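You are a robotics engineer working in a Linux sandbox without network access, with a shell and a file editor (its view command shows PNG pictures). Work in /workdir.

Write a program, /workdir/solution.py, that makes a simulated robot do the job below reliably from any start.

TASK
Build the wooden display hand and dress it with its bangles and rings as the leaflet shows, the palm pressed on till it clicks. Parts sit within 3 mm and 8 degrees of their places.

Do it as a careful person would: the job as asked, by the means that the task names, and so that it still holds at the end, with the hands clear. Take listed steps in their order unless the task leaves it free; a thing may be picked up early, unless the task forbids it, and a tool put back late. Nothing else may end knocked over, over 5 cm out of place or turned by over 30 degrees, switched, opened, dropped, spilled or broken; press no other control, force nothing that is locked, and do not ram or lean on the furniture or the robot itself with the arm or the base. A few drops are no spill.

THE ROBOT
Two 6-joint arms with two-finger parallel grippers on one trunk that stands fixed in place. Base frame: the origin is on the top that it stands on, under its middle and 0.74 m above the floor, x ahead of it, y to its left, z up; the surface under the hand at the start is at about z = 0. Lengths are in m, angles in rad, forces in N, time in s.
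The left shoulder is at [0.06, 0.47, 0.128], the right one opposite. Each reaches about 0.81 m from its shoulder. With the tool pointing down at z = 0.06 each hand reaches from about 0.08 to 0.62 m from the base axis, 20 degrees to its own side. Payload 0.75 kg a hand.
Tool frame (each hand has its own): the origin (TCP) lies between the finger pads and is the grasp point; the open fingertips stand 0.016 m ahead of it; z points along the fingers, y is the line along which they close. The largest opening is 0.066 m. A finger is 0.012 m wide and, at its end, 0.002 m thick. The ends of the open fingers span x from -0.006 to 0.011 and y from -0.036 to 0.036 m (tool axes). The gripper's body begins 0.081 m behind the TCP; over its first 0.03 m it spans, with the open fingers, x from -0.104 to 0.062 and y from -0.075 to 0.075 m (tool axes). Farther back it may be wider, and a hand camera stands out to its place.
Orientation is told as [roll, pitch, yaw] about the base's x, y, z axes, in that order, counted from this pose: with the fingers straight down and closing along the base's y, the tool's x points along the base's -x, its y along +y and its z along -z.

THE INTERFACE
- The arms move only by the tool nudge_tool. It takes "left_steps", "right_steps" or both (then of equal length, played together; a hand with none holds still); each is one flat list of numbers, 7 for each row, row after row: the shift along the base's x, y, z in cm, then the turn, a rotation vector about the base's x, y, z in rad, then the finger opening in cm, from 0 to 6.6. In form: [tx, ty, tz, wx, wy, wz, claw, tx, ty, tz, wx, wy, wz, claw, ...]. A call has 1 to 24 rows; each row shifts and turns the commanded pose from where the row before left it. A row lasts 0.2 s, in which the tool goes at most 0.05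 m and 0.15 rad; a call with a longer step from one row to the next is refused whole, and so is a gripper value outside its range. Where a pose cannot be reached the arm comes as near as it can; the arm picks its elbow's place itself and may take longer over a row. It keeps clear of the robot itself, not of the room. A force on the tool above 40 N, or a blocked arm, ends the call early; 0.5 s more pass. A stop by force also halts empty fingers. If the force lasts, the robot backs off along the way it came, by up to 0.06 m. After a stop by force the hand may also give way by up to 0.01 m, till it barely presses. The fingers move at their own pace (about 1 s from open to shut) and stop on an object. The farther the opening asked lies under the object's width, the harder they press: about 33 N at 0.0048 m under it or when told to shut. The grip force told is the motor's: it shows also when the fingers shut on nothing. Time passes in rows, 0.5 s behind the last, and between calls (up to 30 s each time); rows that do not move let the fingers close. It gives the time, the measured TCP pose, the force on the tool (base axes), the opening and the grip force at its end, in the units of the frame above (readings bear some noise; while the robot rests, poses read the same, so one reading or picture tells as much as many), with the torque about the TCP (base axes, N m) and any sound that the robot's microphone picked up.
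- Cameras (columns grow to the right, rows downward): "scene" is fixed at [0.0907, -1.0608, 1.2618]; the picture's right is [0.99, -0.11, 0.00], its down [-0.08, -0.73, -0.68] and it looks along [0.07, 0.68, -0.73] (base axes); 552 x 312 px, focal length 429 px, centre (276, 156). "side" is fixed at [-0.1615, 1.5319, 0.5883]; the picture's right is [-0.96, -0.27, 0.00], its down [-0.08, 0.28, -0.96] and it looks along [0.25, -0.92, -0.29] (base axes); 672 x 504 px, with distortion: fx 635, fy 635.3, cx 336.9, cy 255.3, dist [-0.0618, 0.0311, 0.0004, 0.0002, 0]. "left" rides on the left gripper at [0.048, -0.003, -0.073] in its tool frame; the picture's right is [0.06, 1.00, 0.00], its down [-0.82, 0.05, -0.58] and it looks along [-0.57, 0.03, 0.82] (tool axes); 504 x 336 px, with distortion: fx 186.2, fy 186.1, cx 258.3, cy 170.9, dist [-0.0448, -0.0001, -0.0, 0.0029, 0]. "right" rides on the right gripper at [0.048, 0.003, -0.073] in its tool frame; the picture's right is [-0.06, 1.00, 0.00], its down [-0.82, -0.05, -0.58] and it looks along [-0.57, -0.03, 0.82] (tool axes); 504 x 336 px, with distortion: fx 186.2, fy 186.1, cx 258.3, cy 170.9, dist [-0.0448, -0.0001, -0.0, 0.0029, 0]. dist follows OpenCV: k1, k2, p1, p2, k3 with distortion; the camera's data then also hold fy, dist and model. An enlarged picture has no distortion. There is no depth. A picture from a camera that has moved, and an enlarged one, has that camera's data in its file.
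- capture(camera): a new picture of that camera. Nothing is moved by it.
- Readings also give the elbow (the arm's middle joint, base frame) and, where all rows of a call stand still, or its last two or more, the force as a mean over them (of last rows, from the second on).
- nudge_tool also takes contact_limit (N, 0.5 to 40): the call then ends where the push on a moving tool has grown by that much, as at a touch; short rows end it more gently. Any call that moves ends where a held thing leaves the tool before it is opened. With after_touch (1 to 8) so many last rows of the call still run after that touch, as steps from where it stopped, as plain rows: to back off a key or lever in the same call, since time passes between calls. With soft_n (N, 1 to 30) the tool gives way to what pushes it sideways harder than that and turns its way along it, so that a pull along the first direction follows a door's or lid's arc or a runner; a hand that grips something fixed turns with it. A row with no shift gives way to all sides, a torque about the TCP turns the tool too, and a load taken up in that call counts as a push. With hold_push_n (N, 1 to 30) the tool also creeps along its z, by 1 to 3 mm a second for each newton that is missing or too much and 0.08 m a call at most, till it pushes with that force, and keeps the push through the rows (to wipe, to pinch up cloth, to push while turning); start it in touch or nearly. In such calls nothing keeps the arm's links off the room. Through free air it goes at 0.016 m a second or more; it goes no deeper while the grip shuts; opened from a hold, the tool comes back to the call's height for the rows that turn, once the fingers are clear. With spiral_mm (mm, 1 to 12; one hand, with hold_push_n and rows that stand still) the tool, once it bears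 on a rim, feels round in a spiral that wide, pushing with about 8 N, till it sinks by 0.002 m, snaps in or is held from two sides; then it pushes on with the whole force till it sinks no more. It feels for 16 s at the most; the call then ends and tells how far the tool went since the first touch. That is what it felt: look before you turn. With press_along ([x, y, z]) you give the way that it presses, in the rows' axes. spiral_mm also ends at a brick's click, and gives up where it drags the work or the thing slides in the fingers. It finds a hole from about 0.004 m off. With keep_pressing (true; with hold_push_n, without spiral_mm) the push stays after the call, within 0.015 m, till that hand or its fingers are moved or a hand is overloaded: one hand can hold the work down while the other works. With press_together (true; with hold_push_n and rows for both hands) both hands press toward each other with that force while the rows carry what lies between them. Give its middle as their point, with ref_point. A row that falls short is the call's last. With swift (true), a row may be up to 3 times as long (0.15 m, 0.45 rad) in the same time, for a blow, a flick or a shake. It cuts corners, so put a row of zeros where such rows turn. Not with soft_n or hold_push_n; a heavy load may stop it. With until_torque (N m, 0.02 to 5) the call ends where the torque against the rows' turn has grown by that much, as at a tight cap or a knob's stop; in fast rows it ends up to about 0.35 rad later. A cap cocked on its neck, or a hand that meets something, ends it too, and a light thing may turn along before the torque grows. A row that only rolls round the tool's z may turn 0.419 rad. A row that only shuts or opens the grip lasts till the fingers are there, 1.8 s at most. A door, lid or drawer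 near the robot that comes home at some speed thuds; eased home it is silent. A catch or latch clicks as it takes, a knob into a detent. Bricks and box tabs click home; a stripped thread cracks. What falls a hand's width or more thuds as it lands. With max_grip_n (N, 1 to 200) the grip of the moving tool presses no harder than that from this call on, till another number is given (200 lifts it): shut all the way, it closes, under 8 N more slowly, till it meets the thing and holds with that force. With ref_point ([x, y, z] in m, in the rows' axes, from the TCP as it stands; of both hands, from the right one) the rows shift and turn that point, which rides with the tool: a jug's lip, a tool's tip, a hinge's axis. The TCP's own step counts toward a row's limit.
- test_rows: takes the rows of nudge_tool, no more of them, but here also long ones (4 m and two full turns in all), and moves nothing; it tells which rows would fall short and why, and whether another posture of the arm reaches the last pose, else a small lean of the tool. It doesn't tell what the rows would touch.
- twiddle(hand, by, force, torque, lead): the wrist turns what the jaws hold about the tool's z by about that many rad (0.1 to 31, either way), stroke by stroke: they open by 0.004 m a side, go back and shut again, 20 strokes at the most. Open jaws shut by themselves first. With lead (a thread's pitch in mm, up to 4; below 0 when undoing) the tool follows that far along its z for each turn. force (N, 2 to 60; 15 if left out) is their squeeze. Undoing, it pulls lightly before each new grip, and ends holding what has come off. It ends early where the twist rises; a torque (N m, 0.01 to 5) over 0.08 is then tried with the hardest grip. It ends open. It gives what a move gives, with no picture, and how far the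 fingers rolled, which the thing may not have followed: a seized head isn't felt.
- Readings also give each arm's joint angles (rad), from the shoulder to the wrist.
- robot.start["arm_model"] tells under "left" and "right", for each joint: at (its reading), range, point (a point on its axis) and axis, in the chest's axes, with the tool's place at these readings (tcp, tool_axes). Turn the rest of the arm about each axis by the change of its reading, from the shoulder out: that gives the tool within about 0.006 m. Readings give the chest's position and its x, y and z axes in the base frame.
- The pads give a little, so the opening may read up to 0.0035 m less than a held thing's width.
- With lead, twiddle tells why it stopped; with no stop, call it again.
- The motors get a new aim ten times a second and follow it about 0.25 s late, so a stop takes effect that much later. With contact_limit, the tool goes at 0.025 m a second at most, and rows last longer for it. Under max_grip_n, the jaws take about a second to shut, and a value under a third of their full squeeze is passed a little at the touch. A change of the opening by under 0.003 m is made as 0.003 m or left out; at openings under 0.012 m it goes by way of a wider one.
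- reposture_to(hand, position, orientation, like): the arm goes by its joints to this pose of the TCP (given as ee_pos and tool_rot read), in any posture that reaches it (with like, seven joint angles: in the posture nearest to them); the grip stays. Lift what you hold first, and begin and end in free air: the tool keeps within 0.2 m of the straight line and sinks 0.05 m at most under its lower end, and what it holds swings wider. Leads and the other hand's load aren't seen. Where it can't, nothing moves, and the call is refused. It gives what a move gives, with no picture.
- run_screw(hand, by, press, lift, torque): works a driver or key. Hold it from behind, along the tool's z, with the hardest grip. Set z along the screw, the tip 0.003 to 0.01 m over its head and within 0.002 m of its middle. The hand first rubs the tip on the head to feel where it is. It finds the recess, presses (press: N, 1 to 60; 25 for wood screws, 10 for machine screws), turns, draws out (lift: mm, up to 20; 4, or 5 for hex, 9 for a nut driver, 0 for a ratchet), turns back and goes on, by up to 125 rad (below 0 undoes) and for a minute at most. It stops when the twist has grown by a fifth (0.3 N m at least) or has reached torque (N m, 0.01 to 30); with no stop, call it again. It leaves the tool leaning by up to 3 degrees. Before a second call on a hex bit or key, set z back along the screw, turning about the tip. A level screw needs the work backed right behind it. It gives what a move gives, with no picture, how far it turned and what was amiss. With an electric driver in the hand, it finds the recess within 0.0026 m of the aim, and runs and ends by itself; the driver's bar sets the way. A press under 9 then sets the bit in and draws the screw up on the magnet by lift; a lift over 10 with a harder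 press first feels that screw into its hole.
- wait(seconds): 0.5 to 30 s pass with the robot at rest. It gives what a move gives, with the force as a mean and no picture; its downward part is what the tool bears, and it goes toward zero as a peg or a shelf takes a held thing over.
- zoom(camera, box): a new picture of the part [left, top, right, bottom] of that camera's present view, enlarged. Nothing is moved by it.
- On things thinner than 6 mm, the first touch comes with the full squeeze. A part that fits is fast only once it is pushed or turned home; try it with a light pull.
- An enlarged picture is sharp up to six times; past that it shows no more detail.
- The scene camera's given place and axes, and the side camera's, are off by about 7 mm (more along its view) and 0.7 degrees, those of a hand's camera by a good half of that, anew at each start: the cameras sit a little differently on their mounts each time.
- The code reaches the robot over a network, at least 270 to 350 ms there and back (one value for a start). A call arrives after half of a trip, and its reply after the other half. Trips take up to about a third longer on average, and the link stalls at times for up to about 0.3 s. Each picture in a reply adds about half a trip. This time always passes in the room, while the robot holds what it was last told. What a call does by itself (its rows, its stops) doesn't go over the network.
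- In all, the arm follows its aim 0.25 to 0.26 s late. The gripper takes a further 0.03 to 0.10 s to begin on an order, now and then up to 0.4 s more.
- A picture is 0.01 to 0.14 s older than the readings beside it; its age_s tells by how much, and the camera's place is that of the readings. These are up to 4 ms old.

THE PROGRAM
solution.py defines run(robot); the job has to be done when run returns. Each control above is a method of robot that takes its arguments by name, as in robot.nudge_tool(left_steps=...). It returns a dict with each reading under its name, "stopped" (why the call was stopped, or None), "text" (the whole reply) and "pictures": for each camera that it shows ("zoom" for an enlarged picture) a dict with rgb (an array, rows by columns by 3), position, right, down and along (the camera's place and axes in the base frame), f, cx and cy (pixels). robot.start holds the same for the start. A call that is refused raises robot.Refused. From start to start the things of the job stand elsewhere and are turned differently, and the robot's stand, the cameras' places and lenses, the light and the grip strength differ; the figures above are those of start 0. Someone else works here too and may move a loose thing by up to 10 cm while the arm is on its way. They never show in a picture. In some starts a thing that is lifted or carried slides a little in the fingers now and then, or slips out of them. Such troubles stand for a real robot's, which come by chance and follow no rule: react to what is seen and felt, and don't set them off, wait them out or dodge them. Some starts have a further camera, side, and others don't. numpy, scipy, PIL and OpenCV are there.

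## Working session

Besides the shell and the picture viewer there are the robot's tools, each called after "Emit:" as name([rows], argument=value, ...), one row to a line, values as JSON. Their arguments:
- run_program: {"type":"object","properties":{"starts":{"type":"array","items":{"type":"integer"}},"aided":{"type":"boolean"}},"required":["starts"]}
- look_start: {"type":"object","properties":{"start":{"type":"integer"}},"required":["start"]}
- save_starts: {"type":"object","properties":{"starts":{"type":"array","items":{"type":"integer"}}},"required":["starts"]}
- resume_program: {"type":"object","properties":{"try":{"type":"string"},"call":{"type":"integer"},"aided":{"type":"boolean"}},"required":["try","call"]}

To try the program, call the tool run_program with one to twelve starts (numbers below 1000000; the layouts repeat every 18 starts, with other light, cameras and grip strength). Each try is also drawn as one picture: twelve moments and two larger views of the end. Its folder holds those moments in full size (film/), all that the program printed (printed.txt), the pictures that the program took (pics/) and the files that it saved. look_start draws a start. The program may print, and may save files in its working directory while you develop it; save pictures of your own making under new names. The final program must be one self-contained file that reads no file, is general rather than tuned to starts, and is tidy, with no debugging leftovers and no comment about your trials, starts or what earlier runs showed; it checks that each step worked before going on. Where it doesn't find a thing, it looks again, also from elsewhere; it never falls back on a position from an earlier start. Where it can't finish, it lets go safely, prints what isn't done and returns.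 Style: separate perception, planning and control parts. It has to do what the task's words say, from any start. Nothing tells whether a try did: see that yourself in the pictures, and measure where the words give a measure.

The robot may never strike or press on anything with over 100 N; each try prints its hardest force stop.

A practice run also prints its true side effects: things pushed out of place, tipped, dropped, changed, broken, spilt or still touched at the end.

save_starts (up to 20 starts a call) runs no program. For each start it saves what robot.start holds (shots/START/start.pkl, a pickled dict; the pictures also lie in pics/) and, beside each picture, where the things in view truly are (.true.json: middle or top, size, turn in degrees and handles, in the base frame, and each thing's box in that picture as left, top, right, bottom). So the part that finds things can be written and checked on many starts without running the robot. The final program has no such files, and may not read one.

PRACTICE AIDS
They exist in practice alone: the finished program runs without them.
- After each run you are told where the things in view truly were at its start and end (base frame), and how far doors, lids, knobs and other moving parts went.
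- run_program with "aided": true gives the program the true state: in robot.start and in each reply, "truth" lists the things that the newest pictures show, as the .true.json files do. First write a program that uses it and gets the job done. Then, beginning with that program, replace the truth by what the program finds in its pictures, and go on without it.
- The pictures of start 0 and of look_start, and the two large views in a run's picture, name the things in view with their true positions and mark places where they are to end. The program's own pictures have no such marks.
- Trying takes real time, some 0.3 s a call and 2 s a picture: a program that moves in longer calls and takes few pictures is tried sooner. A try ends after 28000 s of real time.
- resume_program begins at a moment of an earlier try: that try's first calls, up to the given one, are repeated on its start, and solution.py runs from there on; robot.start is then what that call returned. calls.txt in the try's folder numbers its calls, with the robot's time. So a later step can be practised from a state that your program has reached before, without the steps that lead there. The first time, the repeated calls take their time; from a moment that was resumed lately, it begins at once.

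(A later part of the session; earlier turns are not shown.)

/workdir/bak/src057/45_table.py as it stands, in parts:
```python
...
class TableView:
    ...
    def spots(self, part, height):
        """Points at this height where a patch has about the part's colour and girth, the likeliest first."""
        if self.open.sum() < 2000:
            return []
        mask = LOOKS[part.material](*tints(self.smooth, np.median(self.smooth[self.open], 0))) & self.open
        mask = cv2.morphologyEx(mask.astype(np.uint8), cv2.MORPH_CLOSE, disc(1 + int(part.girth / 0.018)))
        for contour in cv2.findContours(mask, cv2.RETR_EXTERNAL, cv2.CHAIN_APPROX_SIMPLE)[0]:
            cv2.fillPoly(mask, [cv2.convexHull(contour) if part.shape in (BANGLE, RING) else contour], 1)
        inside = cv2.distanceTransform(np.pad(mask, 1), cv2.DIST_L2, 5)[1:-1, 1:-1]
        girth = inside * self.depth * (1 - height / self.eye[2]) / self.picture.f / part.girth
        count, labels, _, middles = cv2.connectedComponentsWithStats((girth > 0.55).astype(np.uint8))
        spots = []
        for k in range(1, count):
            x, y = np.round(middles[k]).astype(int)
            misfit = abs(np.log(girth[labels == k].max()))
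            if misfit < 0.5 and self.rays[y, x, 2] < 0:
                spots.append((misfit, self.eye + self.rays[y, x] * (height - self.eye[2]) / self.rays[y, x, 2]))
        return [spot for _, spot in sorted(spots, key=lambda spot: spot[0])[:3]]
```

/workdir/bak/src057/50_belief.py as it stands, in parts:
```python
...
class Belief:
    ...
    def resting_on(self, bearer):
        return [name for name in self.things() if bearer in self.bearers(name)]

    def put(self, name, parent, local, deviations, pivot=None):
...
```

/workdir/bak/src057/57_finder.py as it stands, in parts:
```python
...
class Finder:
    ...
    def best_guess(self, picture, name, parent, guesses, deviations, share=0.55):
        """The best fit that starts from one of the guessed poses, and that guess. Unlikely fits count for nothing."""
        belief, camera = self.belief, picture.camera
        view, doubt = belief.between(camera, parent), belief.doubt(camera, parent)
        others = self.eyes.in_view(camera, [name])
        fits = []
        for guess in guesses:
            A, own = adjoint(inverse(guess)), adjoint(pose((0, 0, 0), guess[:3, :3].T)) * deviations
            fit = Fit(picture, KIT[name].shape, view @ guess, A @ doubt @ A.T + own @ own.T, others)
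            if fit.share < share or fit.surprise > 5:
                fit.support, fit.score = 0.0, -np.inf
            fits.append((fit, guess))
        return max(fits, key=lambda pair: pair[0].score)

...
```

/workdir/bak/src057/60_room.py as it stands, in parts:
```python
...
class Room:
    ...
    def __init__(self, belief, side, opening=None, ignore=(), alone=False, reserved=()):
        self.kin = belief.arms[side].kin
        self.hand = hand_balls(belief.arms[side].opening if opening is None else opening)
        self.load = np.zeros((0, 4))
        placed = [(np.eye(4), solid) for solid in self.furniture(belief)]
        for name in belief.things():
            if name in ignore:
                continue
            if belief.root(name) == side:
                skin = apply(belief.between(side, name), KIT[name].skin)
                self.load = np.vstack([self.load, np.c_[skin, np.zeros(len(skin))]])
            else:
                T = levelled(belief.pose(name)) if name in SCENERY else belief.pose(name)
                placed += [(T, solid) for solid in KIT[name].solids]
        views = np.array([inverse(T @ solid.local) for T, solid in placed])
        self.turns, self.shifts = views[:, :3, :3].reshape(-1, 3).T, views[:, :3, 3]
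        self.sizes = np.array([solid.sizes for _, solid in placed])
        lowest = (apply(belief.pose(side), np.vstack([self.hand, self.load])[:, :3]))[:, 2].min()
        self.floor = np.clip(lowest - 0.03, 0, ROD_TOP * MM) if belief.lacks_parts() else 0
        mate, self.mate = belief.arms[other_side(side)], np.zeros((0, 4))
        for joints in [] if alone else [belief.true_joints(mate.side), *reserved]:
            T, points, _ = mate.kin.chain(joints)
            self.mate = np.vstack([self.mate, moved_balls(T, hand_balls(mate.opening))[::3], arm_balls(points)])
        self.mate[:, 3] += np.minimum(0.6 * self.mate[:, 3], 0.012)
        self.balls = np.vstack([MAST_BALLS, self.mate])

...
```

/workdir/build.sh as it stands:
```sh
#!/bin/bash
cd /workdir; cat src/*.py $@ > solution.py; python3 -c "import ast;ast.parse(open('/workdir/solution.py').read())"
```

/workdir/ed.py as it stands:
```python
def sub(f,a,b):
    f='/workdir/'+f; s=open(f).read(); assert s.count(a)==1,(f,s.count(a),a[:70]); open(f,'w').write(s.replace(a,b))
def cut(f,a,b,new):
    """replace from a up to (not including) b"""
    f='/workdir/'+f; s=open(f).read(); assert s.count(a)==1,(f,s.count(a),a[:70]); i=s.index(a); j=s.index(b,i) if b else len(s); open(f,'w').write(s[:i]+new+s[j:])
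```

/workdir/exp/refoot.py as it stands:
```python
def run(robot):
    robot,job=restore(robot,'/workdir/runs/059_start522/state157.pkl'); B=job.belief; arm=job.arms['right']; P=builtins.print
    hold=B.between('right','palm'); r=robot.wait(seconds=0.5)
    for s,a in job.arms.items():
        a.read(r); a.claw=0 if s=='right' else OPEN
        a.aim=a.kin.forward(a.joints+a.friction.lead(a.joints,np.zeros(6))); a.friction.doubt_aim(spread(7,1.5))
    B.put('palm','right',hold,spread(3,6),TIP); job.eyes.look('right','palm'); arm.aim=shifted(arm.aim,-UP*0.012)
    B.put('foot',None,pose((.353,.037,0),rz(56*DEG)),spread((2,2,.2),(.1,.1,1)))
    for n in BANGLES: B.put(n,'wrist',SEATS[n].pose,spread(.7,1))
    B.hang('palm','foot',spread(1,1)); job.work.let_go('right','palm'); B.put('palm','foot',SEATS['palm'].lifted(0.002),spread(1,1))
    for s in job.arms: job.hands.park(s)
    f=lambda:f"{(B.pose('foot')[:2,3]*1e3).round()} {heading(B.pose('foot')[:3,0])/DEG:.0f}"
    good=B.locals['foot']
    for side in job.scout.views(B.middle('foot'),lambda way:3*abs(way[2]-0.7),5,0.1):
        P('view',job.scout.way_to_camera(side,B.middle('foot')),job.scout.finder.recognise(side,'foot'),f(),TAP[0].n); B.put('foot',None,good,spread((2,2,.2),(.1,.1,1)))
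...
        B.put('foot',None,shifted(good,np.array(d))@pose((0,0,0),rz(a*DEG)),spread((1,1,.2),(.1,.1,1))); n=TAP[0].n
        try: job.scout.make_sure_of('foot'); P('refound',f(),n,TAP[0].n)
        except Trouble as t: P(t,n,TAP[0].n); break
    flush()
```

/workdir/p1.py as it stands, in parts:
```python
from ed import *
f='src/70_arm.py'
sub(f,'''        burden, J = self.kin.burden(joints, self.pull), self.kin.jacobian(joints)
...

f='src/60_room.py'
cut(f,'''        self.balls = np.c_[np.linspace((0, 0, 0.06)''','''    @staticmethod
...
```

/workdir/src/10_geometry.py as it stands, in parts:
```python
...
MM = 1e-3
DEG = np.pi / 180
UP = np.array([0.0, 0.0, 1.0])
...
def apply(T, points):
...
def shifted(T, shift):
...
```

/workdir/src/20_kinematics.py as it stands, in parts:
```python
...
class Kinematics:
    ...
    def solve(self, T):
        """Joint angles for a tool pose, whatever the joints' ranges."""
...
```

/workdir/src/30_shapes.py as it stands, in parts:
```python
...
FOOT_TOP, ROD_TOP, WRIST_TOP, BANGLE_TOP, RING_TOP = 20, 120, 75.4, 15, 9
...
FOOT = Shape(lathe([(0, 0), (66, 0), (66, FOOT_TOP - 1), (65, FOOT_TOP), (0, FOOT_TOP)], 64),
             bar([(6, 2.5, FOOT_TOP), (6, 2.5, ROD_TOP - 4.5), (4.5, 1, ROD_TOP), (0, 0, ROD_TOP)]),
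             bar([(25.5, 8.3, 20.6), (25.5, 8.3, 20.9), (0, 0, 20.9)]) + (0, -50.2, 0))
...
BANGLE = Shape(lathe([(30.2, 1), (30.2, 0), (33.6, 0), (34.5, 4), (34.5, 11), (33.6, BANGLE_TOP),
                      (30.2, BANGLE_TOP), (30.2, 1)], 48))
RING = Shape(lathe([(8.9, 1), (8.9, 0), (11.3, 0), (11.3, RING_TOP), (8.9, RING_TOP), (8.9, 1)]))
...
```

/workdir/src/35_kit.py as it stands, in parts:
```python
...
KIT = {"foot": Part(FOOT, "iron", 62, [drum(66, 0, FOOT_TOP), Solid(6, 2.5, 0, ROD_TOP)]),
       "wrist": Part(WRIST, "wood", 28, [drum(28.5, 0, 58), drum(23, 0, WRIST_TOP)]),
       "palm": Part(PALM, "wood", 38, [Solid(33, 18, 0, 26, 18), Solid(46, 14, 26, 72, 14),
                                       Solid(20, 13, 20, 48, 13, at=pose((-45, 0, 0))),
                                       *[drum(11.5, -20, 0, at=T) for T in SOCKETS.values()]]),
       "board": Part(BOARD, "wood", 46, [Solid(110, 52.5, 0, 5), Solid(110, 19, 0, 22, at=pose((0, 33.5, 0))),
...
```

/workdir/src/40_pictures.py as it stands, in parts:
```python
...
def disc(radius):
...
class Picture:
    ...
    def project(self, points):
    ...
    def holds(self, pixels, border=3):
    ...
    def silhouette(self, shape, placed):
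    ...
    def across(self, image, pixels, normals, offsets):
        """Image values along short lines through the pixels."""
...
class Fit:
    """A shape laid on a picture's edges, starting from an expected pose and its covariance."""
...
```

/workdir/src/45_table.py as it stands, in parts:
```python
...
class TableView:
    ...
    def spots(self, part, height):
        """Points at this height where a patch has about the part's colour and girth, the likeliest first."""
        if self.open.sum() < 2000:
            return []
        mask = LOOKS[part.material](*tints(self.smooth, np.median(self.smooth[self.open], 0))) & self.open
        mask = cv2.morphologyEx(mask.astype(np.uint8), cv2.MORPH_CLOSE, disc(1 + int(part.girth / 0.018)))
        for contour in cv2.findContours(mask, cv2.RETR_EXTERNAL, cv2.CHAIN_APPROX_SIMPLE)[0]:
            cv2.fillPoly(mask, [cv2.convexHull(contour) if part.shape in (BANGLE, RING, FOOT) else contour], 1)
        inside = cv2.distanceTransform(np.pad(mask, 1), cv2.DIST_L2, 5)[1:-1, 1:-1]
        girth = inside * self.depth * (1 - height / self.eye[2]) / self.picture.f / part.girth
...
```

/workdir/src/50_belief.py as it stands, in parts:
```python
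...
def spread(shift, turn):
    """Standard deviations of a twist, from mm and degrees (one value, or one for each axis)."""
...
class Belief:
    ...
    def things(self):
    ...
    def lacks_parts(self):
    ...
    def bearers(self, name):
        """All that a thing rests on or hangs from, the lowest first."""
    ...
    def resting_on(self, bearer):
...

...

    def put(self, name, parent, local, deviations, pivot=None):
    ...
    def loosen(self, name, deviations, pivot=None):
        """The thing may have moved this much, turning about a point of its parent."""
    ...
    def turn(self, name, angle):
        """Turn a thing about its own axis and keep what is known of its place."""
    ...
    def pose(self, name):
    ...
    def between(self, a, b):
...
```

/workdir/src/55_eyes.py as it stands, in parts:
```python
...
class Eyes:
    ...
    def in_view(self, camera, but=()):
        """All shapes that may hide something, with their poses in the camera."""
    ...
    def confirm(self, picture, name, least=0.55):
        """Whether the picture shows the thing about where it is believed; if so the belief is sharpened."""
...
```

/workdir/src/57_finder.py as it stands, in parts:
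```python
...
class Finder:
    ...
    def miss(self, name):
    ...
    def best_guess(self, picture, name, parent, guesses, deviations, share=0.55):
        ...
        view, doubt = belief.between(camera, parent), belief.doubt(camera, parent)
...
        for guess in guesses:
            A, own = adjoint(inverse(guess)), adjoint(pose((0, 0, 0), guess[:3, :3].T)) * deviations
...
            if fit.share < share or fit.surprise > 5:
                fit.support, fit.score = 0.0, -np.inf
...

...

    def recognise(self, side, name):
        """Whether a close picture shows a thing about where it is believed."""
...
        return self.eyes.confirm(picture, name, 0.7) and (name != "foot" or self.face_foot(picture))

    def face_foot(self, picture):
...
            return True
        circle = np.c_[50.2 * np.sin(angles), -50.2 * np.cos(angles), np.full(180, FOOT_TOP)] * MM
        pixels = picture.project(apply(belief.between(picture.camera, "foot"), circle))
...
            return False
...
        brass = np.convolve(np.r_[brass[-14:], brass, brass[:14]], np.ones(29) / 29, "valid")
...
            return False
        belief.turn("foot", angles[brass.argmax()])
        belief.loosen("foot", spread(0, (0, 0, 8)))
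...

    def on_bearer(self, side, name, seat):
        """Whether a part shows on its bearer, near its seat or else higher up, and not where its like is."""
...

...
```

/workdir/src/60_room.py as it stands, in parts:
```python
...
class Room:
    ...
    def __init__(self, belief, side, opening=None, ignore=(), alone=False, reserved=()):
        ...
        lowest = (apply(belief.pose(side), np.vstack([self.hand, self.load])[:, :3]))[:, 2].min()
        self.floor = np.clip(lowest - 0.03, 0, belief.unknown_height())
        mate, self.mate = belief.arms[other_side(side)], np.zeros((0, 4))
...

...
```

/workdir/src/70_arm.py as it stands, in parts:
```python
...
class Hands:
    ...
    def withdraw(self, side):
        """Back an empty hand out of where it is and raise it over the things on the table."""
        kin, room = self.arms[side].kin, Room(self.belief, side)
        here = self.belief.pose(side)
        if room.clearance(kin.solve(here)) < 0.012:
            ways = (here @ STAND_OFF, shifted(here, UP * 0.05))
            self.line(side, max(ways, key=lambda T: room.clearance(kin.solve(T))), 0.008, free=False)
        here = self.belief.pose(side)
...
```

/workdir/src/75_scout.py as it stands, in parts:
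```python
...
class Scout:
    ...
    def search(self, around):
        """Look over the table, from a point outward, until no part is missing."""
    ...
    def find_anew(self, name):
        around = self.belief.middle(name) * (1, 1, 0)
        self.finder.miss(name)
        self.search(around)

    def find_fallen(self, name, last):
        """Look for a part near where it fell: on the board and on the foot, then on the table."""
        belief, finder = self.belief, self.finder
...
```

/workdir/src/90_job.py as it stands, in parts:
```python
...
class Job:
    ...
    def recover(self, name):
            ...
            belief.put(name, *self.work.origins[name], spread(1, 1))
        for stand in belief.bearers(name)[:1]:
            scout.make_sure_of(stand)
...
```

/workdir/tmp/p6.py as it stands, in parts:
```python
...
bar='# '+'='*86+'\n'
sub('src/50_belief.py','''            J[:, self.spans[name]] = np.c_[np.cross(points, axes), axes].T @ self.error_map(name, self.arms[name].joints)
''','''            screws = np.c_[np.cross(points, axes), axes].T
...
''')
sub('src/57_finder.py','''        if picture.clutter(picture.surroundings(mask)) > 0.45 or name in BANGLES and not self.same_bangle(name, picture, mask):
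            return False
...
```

Emit:
resume_program(try="057_start522", call=273, aided=true)

```text
start 522: the program ran to its end; ended at 715 s after 128 calls; force stops 0; side effects: none; picture: runs/066_start522/film.png
truly, at the start (base frame, m): display foot middle [0.314, 0.021, 0.06], turned 60.0 degrees; wooden wrist middle [0.111, 0.251, 0.038], turned -161.0 degrees; resin bangle middle [0.403, -0.148, 0.008], turned -28.0 degrees; resin bangle middle [0.165, -0.046, 0.008], turned 79.0 degrees; resin bangle middle [0.2, -0.257, 0.008], turned -170.0 degrees; wooden thumb middle [0.072, 0.034, 0.032], turned 154.0 degrees; medium wooden finger middle [0.255, 0.349, 0.049], turned -62.0 degrees; long wooden finger middle [0.295, 0.273, 0.056], turned -62.0 degrees; medium wooden finger middle [0.335, 0.197, 0.049], turned -62.0 degrees; short wooden finger middle [0.275, 0.311, 0.041], turned -62.0 degrees; band ring middle [0.243, 0.245, 0.023], turned -62.0 degrees; band ring middle [0.276, 0.184, 0.023], turned -62.0 degrees; band ring middle [0.21, 0.307, 0.023], turned -62.0 degrees; wooden palm middle [0.36, -0.349, 0.015], turned 178.0 degrees; necklace case middle [0.56, -0.44, 0.053], turned -87.0 degrees; necklace case middle [0.56, -0.44, 0.018], turned -94.0 degrees
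truly, at the end (base frame, m): display foot middle [0.405, -0.044, 0.06], turned 151.0 degrees; wooden wrist middle [0.406, -0.045, 0.058], turned -46.0 degrees; resin bangle middle [0.404, -0.044, 0.028], turned 79.0 degrees; resin bangle middle [0.407, -0.045, 0.043], turned 166.0 degrees; resin bangle middle [0.407, -0.045, 0.058], turned -123.0 degrees; wooden thumb middle [0.072, 0.034, 0.032], turned 154.0 degrees; medium wooden finger middle [0.255, 0.349, 0.049], turned -62.0 degrees; long wooden finger middle [0.295, 0.273, 0.056], turned -62.0 degrees; medium wooden finger middle [0.335, 0.197, 0.049], turned -62.0 degrees; short wooden finger middle [0.275, 0.311, 0.041], turned -62.0 degrees; band ring middle [0.243, 0.245, 0.023], turned -62.0 degrees; band ring middle [0.276, 0.184, 0.023], turned -62.0 degrees; band ring middle [0.21, 0.307, 0.023], turned -62.0 degrees; wooden palm middle [0.417, -0.051, 0.143], turned 151.0 degrees; centre key block middle [0.115, 0.95, 0.059], turned -84.0 degrees
view [-0.2  0.7  0.7] True [352.  36.] 8 168
view [-0.7 -0.2  0.7] True [352.  38.] 124 170
view [0.3 0.6 0.7] True [351.  36.] 55 173
view [-0.9  0.4  0.3] True [352.  36.] 58 176
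view [-0.6 -0.4  0.7] True [352.  38.] 141 178
not found: foot 178 285
```

```bash
cd /workdir; python3 - <<'E'
from ed import *
sub('src/50_belief.py','''        return [name for name in self.things() if bearer in self.bearers(name)]
''','''        """All that rests on a thing, also while that thing is missing."""
        return [name for name in KIT if name not in self.missing and bearer in self.bearers(name)]

    def unknown_height(self):
        """How high the things may reach whose places are not known."""
        skins = [apply(self.pose(name), KIT[name].skin) for name in self.resting_on("foot") if name not in self]
        return max([ROD_TOP * MM, *(skin[:, 2].max() for skin in skins)]) if self.lacks_parts() else 0
''')
sub('src/60_room.py','np.clip(lowest - 0.03, 0, ROD_TOP * MM) if belief.lacks_parts() else 0','np.clip(lowest - 0.03, 0, belief.unknown_height())')
sub('src/45_table.py','part.shape in (BANGLE, RING)','part.shape in (BANGLE, RING, FOOT)')
sub('src/57_finder.py','''        others = self.eyes.in_view(camera, [name])
        fits = []
''','''        others, fits = self.eyes.in_view(camera, [name]), []
        load = [part for part in belief.resting_on(name) if part not in belief]
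''')
sub('src/57_finder.py','''            fit = Fit(picture, KIT[name].shape, view @ guess, A @ doubt @ A.T + own @ own.T, others)
''','''            riders = [(KIT[part].shape, view @ guess @ belief.between(name, part)) for part in load]
            fit = Fit(picture, KIT[name].shape, view @ guess, A @ doubt @ A.T + own @ own.T, others + riders)
''')
cut('src/57_finder.py','    def recognise(','    def on_bearer(','''    def recognise(self, side, name):
        """Whether a close picture shows a thing about where it is believed."""
        skins = [apply(self.belief.pose(part), KIT[part].skin) for part in (name, *self.belief.resting_on(name))]
        picture = self.eyes.picture(side, np.vstack(skins))
        return self.eyes.confirm(picture, name, 0.7) and (name != "foot" or self.face_foot(picture))

    def face_foot(self, picture):
        """Turn the believed foot to where its bright name plate shows, unless the palm on it bears its turn out."""
        belief, angles, load = self.belief, np.arange(0, 360, 2) * DEG, self.belief.resting_on("foot")
        if "palm" in load and self.eyes.confirm(picture, "palm", 0.8):
            return True
        circle = np.c_[50.2 * np.sin(angles), -50.2 * np.cos(angles), np.full(180, FOOT_TOP)] * MM
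        pixels = picture.project(apply(belief.between(picture.camera, "foot"), circle))
        shown = picture.holds(pixels)
        for part in load:
            mask = picture.silhouette(KIT[part].shape, belief.between(picture.camera, part))
            shown &= picture.across(cv2.dilate(mask, disc(5)), pixels, pixels, [0])[:, 0] == 0
        if shown.sum() < 60:
            return False
        brass = picture.across(picture.tones, pixels, pixels, [0])[:, 0] @ (1, 0, 2)
        brass = (brass - np.median(brass[shown])) * shown
        brass = np.convolve(np.r_[brass[-14:], brass, brass[:14]], np.ones(29) / 29, "valid")
        if brass.max() < 60:
            return False
        belief.turn("foot", angles[brass.argmax()])
        belief.loosen("foot", spread(0, (0, 0, 8)))
        return self.eyes.confirm(picture, "foot") and ("palm" not in load or self.eyes.confirm(picture, "palm", 0.8))

''')
sub('exp/refoot.py',"    for d,a in (((.06,-.05,0),0),((-.03,.02,0),30)):","    for d,a in (((0,0,0),40),((.06,-.05,0),0),((-.03,.02,0),30)):")
E
grep -n "resting_on\|def things" -A1 src/*.py | grep -v '^--' | cut -c1-170 | head -40; grep -n "self.tones" src/40_pictures.py; ./build.sh exp/rig.py exp/full.py exp/refoot.py;  awk 'length>120' src/*.py
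```

```text
src/50_belief.py:44:    def things(self):
src/50_belief.py-45-        return [name for name in self.locals if name in KIT and name in self]
src/50_belief.py:61:    def resting_on(self, bearer):
src/50_belief.py-62-        """All that rests on a thing, also while that thing is missing."""
src/50_belief.py:67:        skins = [apply(self.pose(name), KIT[name].skin) for name in self.resting_on("foot") if name not in self]
src/50_belief.py-68-        return max([ROD_TOP * MM, *(skin[:, 2].max() for skin in skins)]) if self.lacks_parts() else 0
src/57_finder.py:59:        load = [part for part in belief.resting_on(name) if part not in belief]
src/57_finder.py-60-        for guess in guesses:
src/57_finder.py:96:        skins = [apply(self.belief.pose(part), KIT[part].skin) for part in (name, *self.belief.resting_on(name))]
src/57_finder.py-97-        picture = self.eyes.picture(side, np.vstack(skins))
src/57_finder.py:102:        belief, angles, load = self.belief, np.arange(0, 360, 2) * DEG, self.belief.resting_on("foot")
src/57_finder.py-103-        if "palm" in load and self.eyes.confirm(picture, "palm", 0.8):
src/57_finder.py:129:        likes = [belief.between(picture.camera, other) for other in belief.resting_on(bearer)
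src/57_finder.py-130-                 if other != name and KIT[other].shape is KIT[name].shape]
src/65_plans.py:241:        room = Room(self.belief, "left", None, ["foot", *self.belief.resting_on("foot")], True)
src/65_plans.py-242-        palm_holds = [hold for hold in self.holds("palm")[:14:2] if np.isfinite(hold[2])]
src/75_scout.py:25:            if joints is None or belief.resting_on(side):
src/75_scout.py-26-                continue
src/90_job.py:166:        for side in sorted(self.arms, key=lambda side: not self.belief.resting_on(side)):
src/90_job.py-167-            try:
src/90_job.py:168:                for name in self.belief.resting_on(side):
src/90_job.py-169-                    self.work.lay_down(side, name)
30:        self.tones = cv2.GaussianBlur(self.rgb.astype(np.float32), (0, 0), 0.7) @ CONTRAST.T
54:        gx, gy = (cv2.Sobel(self.tones[..., 0], -1, a, 1 - a, scale=0.25) for a in (1, 0))
55:        return np.mean((np.hypot(gx, gy) / (self.tones[..., 0] + 60))[area] > 0.06)
66:        tones = sum(self.across(self.tones, pixels + k * along, normals, offsets) for k in (-1, 0, 1)) / 3
77:            gx, gy = (cv2.Sobel(self.tones, -1, a, 1 - a, scale=0.25) / (self.tones[..., :1] + 60) for a in (1, 0))
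```

Emit:
resume_program(try="057_start522", call=273, aided=true)

```text
start 522: the program ran to its end; ended at 553 s after 51 calls; force stops 0; side effects: none; picture: runs/067_start522/film.png
truly, at the start (base frame, m): display foot middle [0.314, 0.021, 0.06], turned 60.0 degrees; wooden wrist middle [0.111, 0.251, 0.038], turned -161.0 degrees; resin bangle middle [0.403, -0.148, 0.008], turned -28.0 degrees; resin bangle middle [0.165, -0.046, 0.008], turned 79.0 degrees; resin bangle middle [0.2, -0.257, 0.008], turned -170.0 degrees; wooden thumb middle [0.072, 0.034, 0.032], turned 154.0 degrees; medium wooden finger middle [0.255, 0.349, 0.049], turned -62.0 degrees; long wooden finger middle [0.295, 0.273, 0.056], turned -62.0 degrees; medium wooden finger middle [0.335, 0.197, 0.049], turned -62.0 degrees; short wooden finger middle [0.275, 0.311, 0.041], turned -62.0 degrees; band ring middle [0.243, 0.245, 0.023], turned -62.0 degrees; band ring middle [0.276, 0.184, 0.023], turned -62.0 degrees; band ring middle [0.21, 0.307, 0.023], turned -62.0 degrees; wooden palm middle [0.36, -0.349, 0.015], turned 178.0 degrees; necklace case middle [0.56, -0.44, 0.053], turned -87.0 degrees; necklace case middle [0.56, -0.44, 0.018], turned -94.0 degrees
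truly, at the end (base frame, m): display foot middle [0.416, -0.053, 0.06], turned 166.0 degrees; wooden wrist middle [0.417, -0.053, 0.058], turned -29.0 degrees; resin bangle middle [0.416, -0.053, 0.028], turned 95.0 degrees; resin bangle middle [0.417, -0.054, 0.043], turned -179.0 degrees; resin bangle middle [0.416, -0.054, 0.058], turned -108.0 degrees; wooden thumb middle [0.072, 0.034, 0.032], turned 154.0 degrees; medium wooden finger middle [0.255, 0.349, 0.049], turned -62.0 degrees; long wooden finger middle [0.295, 0.273, 0.056], turned -62.0 degrees; medium wooden finger middle [0.335, 0.197, 0.049], turned -62.0 degrees; short wooden finger middle [0.275, 0.311, 0.041], turned -62.0 degrees; band ring middle [0.243, 0.245, 0.023], turned -62.0 degrees; band ring middle [0.276, 0.184, 0.023], turned -62.0 degrees; band ring middle [0.21, 0.307, 0.023], turned -62.0 degrees; wooden palm middle [0.43, -0.056, 0.143], turned 167.0 degrees; necklace case middle [0.56, -0.44, 0.053], turned -87.0 degrees; peg board middle [0.265, 0.257, 0.012], turned -62.0 degrees
view [-0.2  0.7  0.7] True [352.  37.] 56 168
view [-0.7 -0.2  0.7] True [352.  38.] 56 170
view [0.3 0.6 0.7] True [350.  37.] 57 173
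view [-0.9  0.4  0.3] True [352.  36.] 56 176
view [-0.6 -0.4  0.7] True [352.  37.] 56 178
refound [352.  37.] 56 178 180
refound [415. -54.] 166 180 198
refound [415. -53.] 166 198 208
```

```bash
cd /workdir; grep -E "^\s+\[(18[0-9]|19[0-8])\]" runs/067_start522/log.txt | grep -vE "board|thumb" | cut -c1-125 | head -40; python3 mont.py 6 0.45 $(ls runs/067_start522/v018*.png runs/067_start522/v019[0-8].png | head -12)
```

```text
    [180] l foot: ok sup 1.00 sh 0.43 sur 1.6 d [ 0.5  1.  -0.1] -> [352.6  37.1  -0. ] [-0.   0.  97.4]
    [180] l palm: NO sup 0.25 sh 0.87 sur 1.8 d [ 0.1  0.1 -0.3] -> [-0.3  0.3 97.9] [-0.3  0.   0.9]
    [180] l foot: ok sup 1.00 sh 0.50 sur 0.8 d [-0.2  0.   0.2] -> [352.4  37.1   0. ] [-0.  -0.  55.9]
    [180] l palm: ok sup 0.87 sh 1.00 sur 1.1 d [-0.1 -0.2 -0.1] -> [-0.4  0.2 97.9] [-0.3  0.1  1. ]
  [181] 493s r reach.go.travel rows 13 F [-10.2  -5.9  -0.8] lead [  6 -29  -1   9 -20  64] op 65.6
    [182] r foot: NO sup 0.11 sh 0.54 sur 1.6 d [-3.1 -2.1 -3.8] -> [413. -13.   0.] [ 0.  0. 56.]
  [183] 498s l park.go.travel rows 17 F [ 7.8 -6.4  2.4] lead [ 13 -42 -11  -6  13  15] op 66.0
  [184] 502s l park.go.travel rows 17 F [ 6.5 -0.5  4.6] lead [  8 -21 -16   2  15   7] op 66.0
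  [185] 507s r reach.go.travel rows 19 F [-11.4 -17.   -9.5] lead [ -1 -13 -28  11   7  39] op 65.6
  [186] 511s r reach.go.travel rows 19 F [ 2.3 21.5 -0.8] lead [ -1 -56 -38  20  21  15] op 65.6
    [187] r foot: NO sup 0.16 sh 0.41 sur 3.9 d [ 5.3  9.  -5.9] -> [413. -13.   0.] [ 0.  0. 56.]
  [188] 516s l reach.go.travel rows 13 F [-7.2 10.6 -7. ] lead [ -2  -7 -28   1   6   5] op 66.0
    [190] GUESS foot x24 sup 0.53 sh 0.57 sur 1.3 score -59 at [354.2  38.1  -0.5] [ 0.2  0.  97.4] 1.3s
  [191] 521s r park.go.travel rows 13 F [9.8 8.2 3.4] lead [-14 -54 -13  22  12  35] op 65.6
  [192] 525s r park.go.travel rows 13 F [8.1 2.4 5.5] lead [-12 -35 -20  12  17  48] op 65.6
  [193] 527s l reach.go.travel rows 7 F [ 4.  -8.7  4.1] lead [  0 -39  -6   0   6   8] op 66.0
    [195] GUESS foot x24 sup 0.00 sh 0.37 sur 1.9 score -inf at [415.7 -53.3   0.1] [-0.2  0.2 10.2] 0.7s
  [196] 531s l reach.go.travel rows 8 F [-8.   7.  -7.1] lead [  3  -6 -26  -6  15   2] op 66.0
    [198] GUESS foot x24 sup 0.82 sh 0.57 sur 1.1 score 238 at [414.8 -53.5  -1. ] [  0.1  -0.2 132. ] 0.8s
    [198] l palm: NO sup 0.26 sh 0.27 sur 2.9 d [-0.1 -0.2 -2. ] -> [-0.4  0.2 97.9] [-0.3  0.1  1. ]
    [198] l foot: ok sup 0.62 sh 1.00 sur 0.8 d [ 0.2 -0.2  0.3] -> [414.9 -53.5  -1.1] [ -0.1  -0.2 166.2]
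    [198] l palm: ok sup 0.84 sh 0.29 sur 1.5 d [ 0.   0.2 -0.9] -> [-0.3  0.1 97.8] [-0.3  0.1  1.1]
```

View /workdir/tmp/m.png

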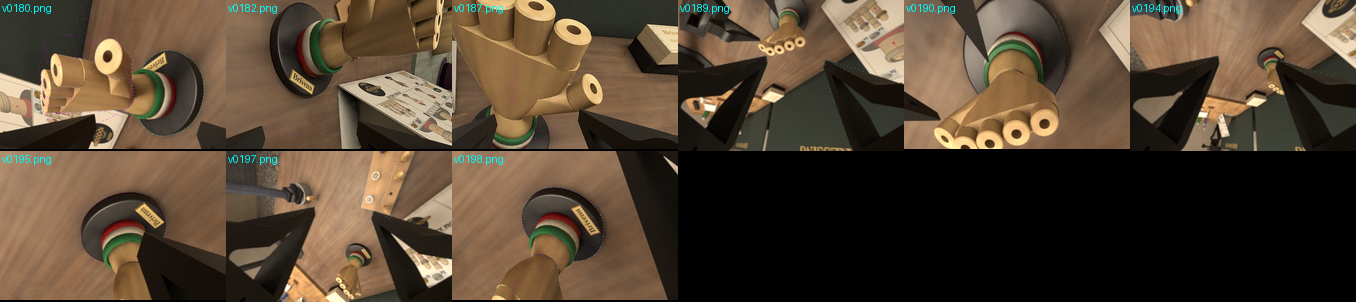

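```bash
cd /workdir && python3 - <<'E'
from ed import *
sub('src/70_arm.py','''        here = self.belief.pose(side)
        if here[2, 3] < 0.18:
            raised = kin.solve(shifted(here, UP * (0.2 - here[2, 3])))
''','''        here, height = self.belief.pose(side), max(0.2, self.belief.unknown_height() + 0.08)
        if here[2, 3] < height - 0.02:
            raised = kin.solve(shifted(here, UP * (height - here[2, 3])))
''')
sub('src/75_scout.py','''        self.finder.miss(name)
        self.search(around)
''','''        self.finder.miss(name)
        for side in self.arms:
            self.hands.withdraw(side)
        self.search(around)
''')
E
./build.sh exp/rig.py exp/full.py exp/refoot.py
```

```text
(no output)
```

Emit:
resume_program(try="057_start522", call=273, aided=true)

```text
start 522: the program ran to its end; ended at 563 s after 56 calls; force stops 0; side effects: none; picture: runs/068_start522/film.png
truly, at the start (base frame, m): display foot middle [0.314, 0.021, 0.06], turned 60.0 degrees; wooden wrist middle [0.111, 0.251, 0.038], turned -161.0 degrees; resin bangle middle [0.403, -0.148, 0.008], turned -28.0 degrees; resin bangle middle [0.165, -0.046, 0.008], turned 79.0 degrees; resin bangle middle [0.2, -0.257, 0.008], turned -170.0 degrees; wooden thumb middle [0.072, 0.034, 0.032], turned 154.0 degrees; medium wooden finger middle [0.255, 0.349, 0.049], turned -62.0 degrees; long wooden finger middle [0.295, 0.273, 0.056], turned -62.0 degrees; medium wooden finger middle [0.335, 0.197, 0.049], turned -62.0 degrees; short wooden finger middle [0.275, 0.311, 0.041], turned -62.0 degrees; band ring middle [0.243, 0.245, 0.023], turned -62.0 degrees; band ring middle [0.276, 0.184, 0.023], turned -62.0 degrees; band ring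 middle [0.21, 0.307, 0.023], turned -62.0 degrees; wooden palm middle [0.36, -0.349, 0.015], turned 178.0 degrees; necklace case middle [0.56, -0.44, 0.053], turned -87.0 degrees; necklace case middle [0.56, -0.44, 0.018], turned -94.0 degrees
truly, at the end (base frame, m): display foot middle [0.353, 0.037, 0.06], turned 57.0 degrees; wooden wrist middle [0.354, 0.037, 0.058], turned -143.0 degrees; resin bangle middle [0.353, 0.038, 0.028], turned -16.0 degrees; resin bangle middle [0.353, 0.037, 0.043], turned 65.0 degrees; resin bangle middle [0.354, 0.038, 0.058], turned 135.0 degrees; wooden thumb middle [0.072, 0.034, 0.032], turned 154.0 degrees; medium wooden finger middle [0.255, 0.349, 0.049], turned -62.0 degrees; long wooden finger middle [0.295, 0.273, 0.056], turned -62.0 degrees; medium wooden finger middle [0.335, 0.197, 0.049], turned -62.0 degrees; short wooden finger middle [0.275, 0.311, 0.041], turned -62.0 degrees; band ring middle [0.243, 0.245, 0.023], turned -62.0 degrees; band ring middle [0.276, 0.184, 0.023], turned -62.0 degrees; band ring middle [0.21, 0.307, 0.023], turned -62.0 degrees; wooden palm middle [0.345, 0.025, 0.143], turned 59.0 degrees; necklace case middle [0.56, -0.44, 0.053], turned -87.0 degrees; peg board middle [0.265, 0.257, 0.012], turned -62.0 degrees
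view [-0.2  0.7  0.7] True [352.  37.] 56 168
view [-0.7 -0.2  0.7] True [352.  38.] 55 170
view [0.3 0.6 0.7] True [350.  37.] 57 172
view [-0.9  0.4  0.3] True [352.  36.] 57 175
view [-0.6 -0.4  0.7] True [352.  37.] 56 177
refound [353.  37.] 56 177 179
refound [349.  38.] 58 179 196
refound [348.  36.] 57 196 213
```

```bash
cd /workdir && python3 - <<'E'
from ed import *
sub('src/90_job.py','for stand in belief.bearers(name)[:1]:','for stand in sorted({"foot", *belief.bearers(name)[:1]}):')
E
./build.sh && awk 'length>120' solution.py; cp solution.py bak/solution069.py && rm -rf bak/src069 && cp -r src bak/src069; grep -nE "open\(|pickle|truth|import os|np\.load|imread|imwrite" solution.py
```

```text
(no output)
```

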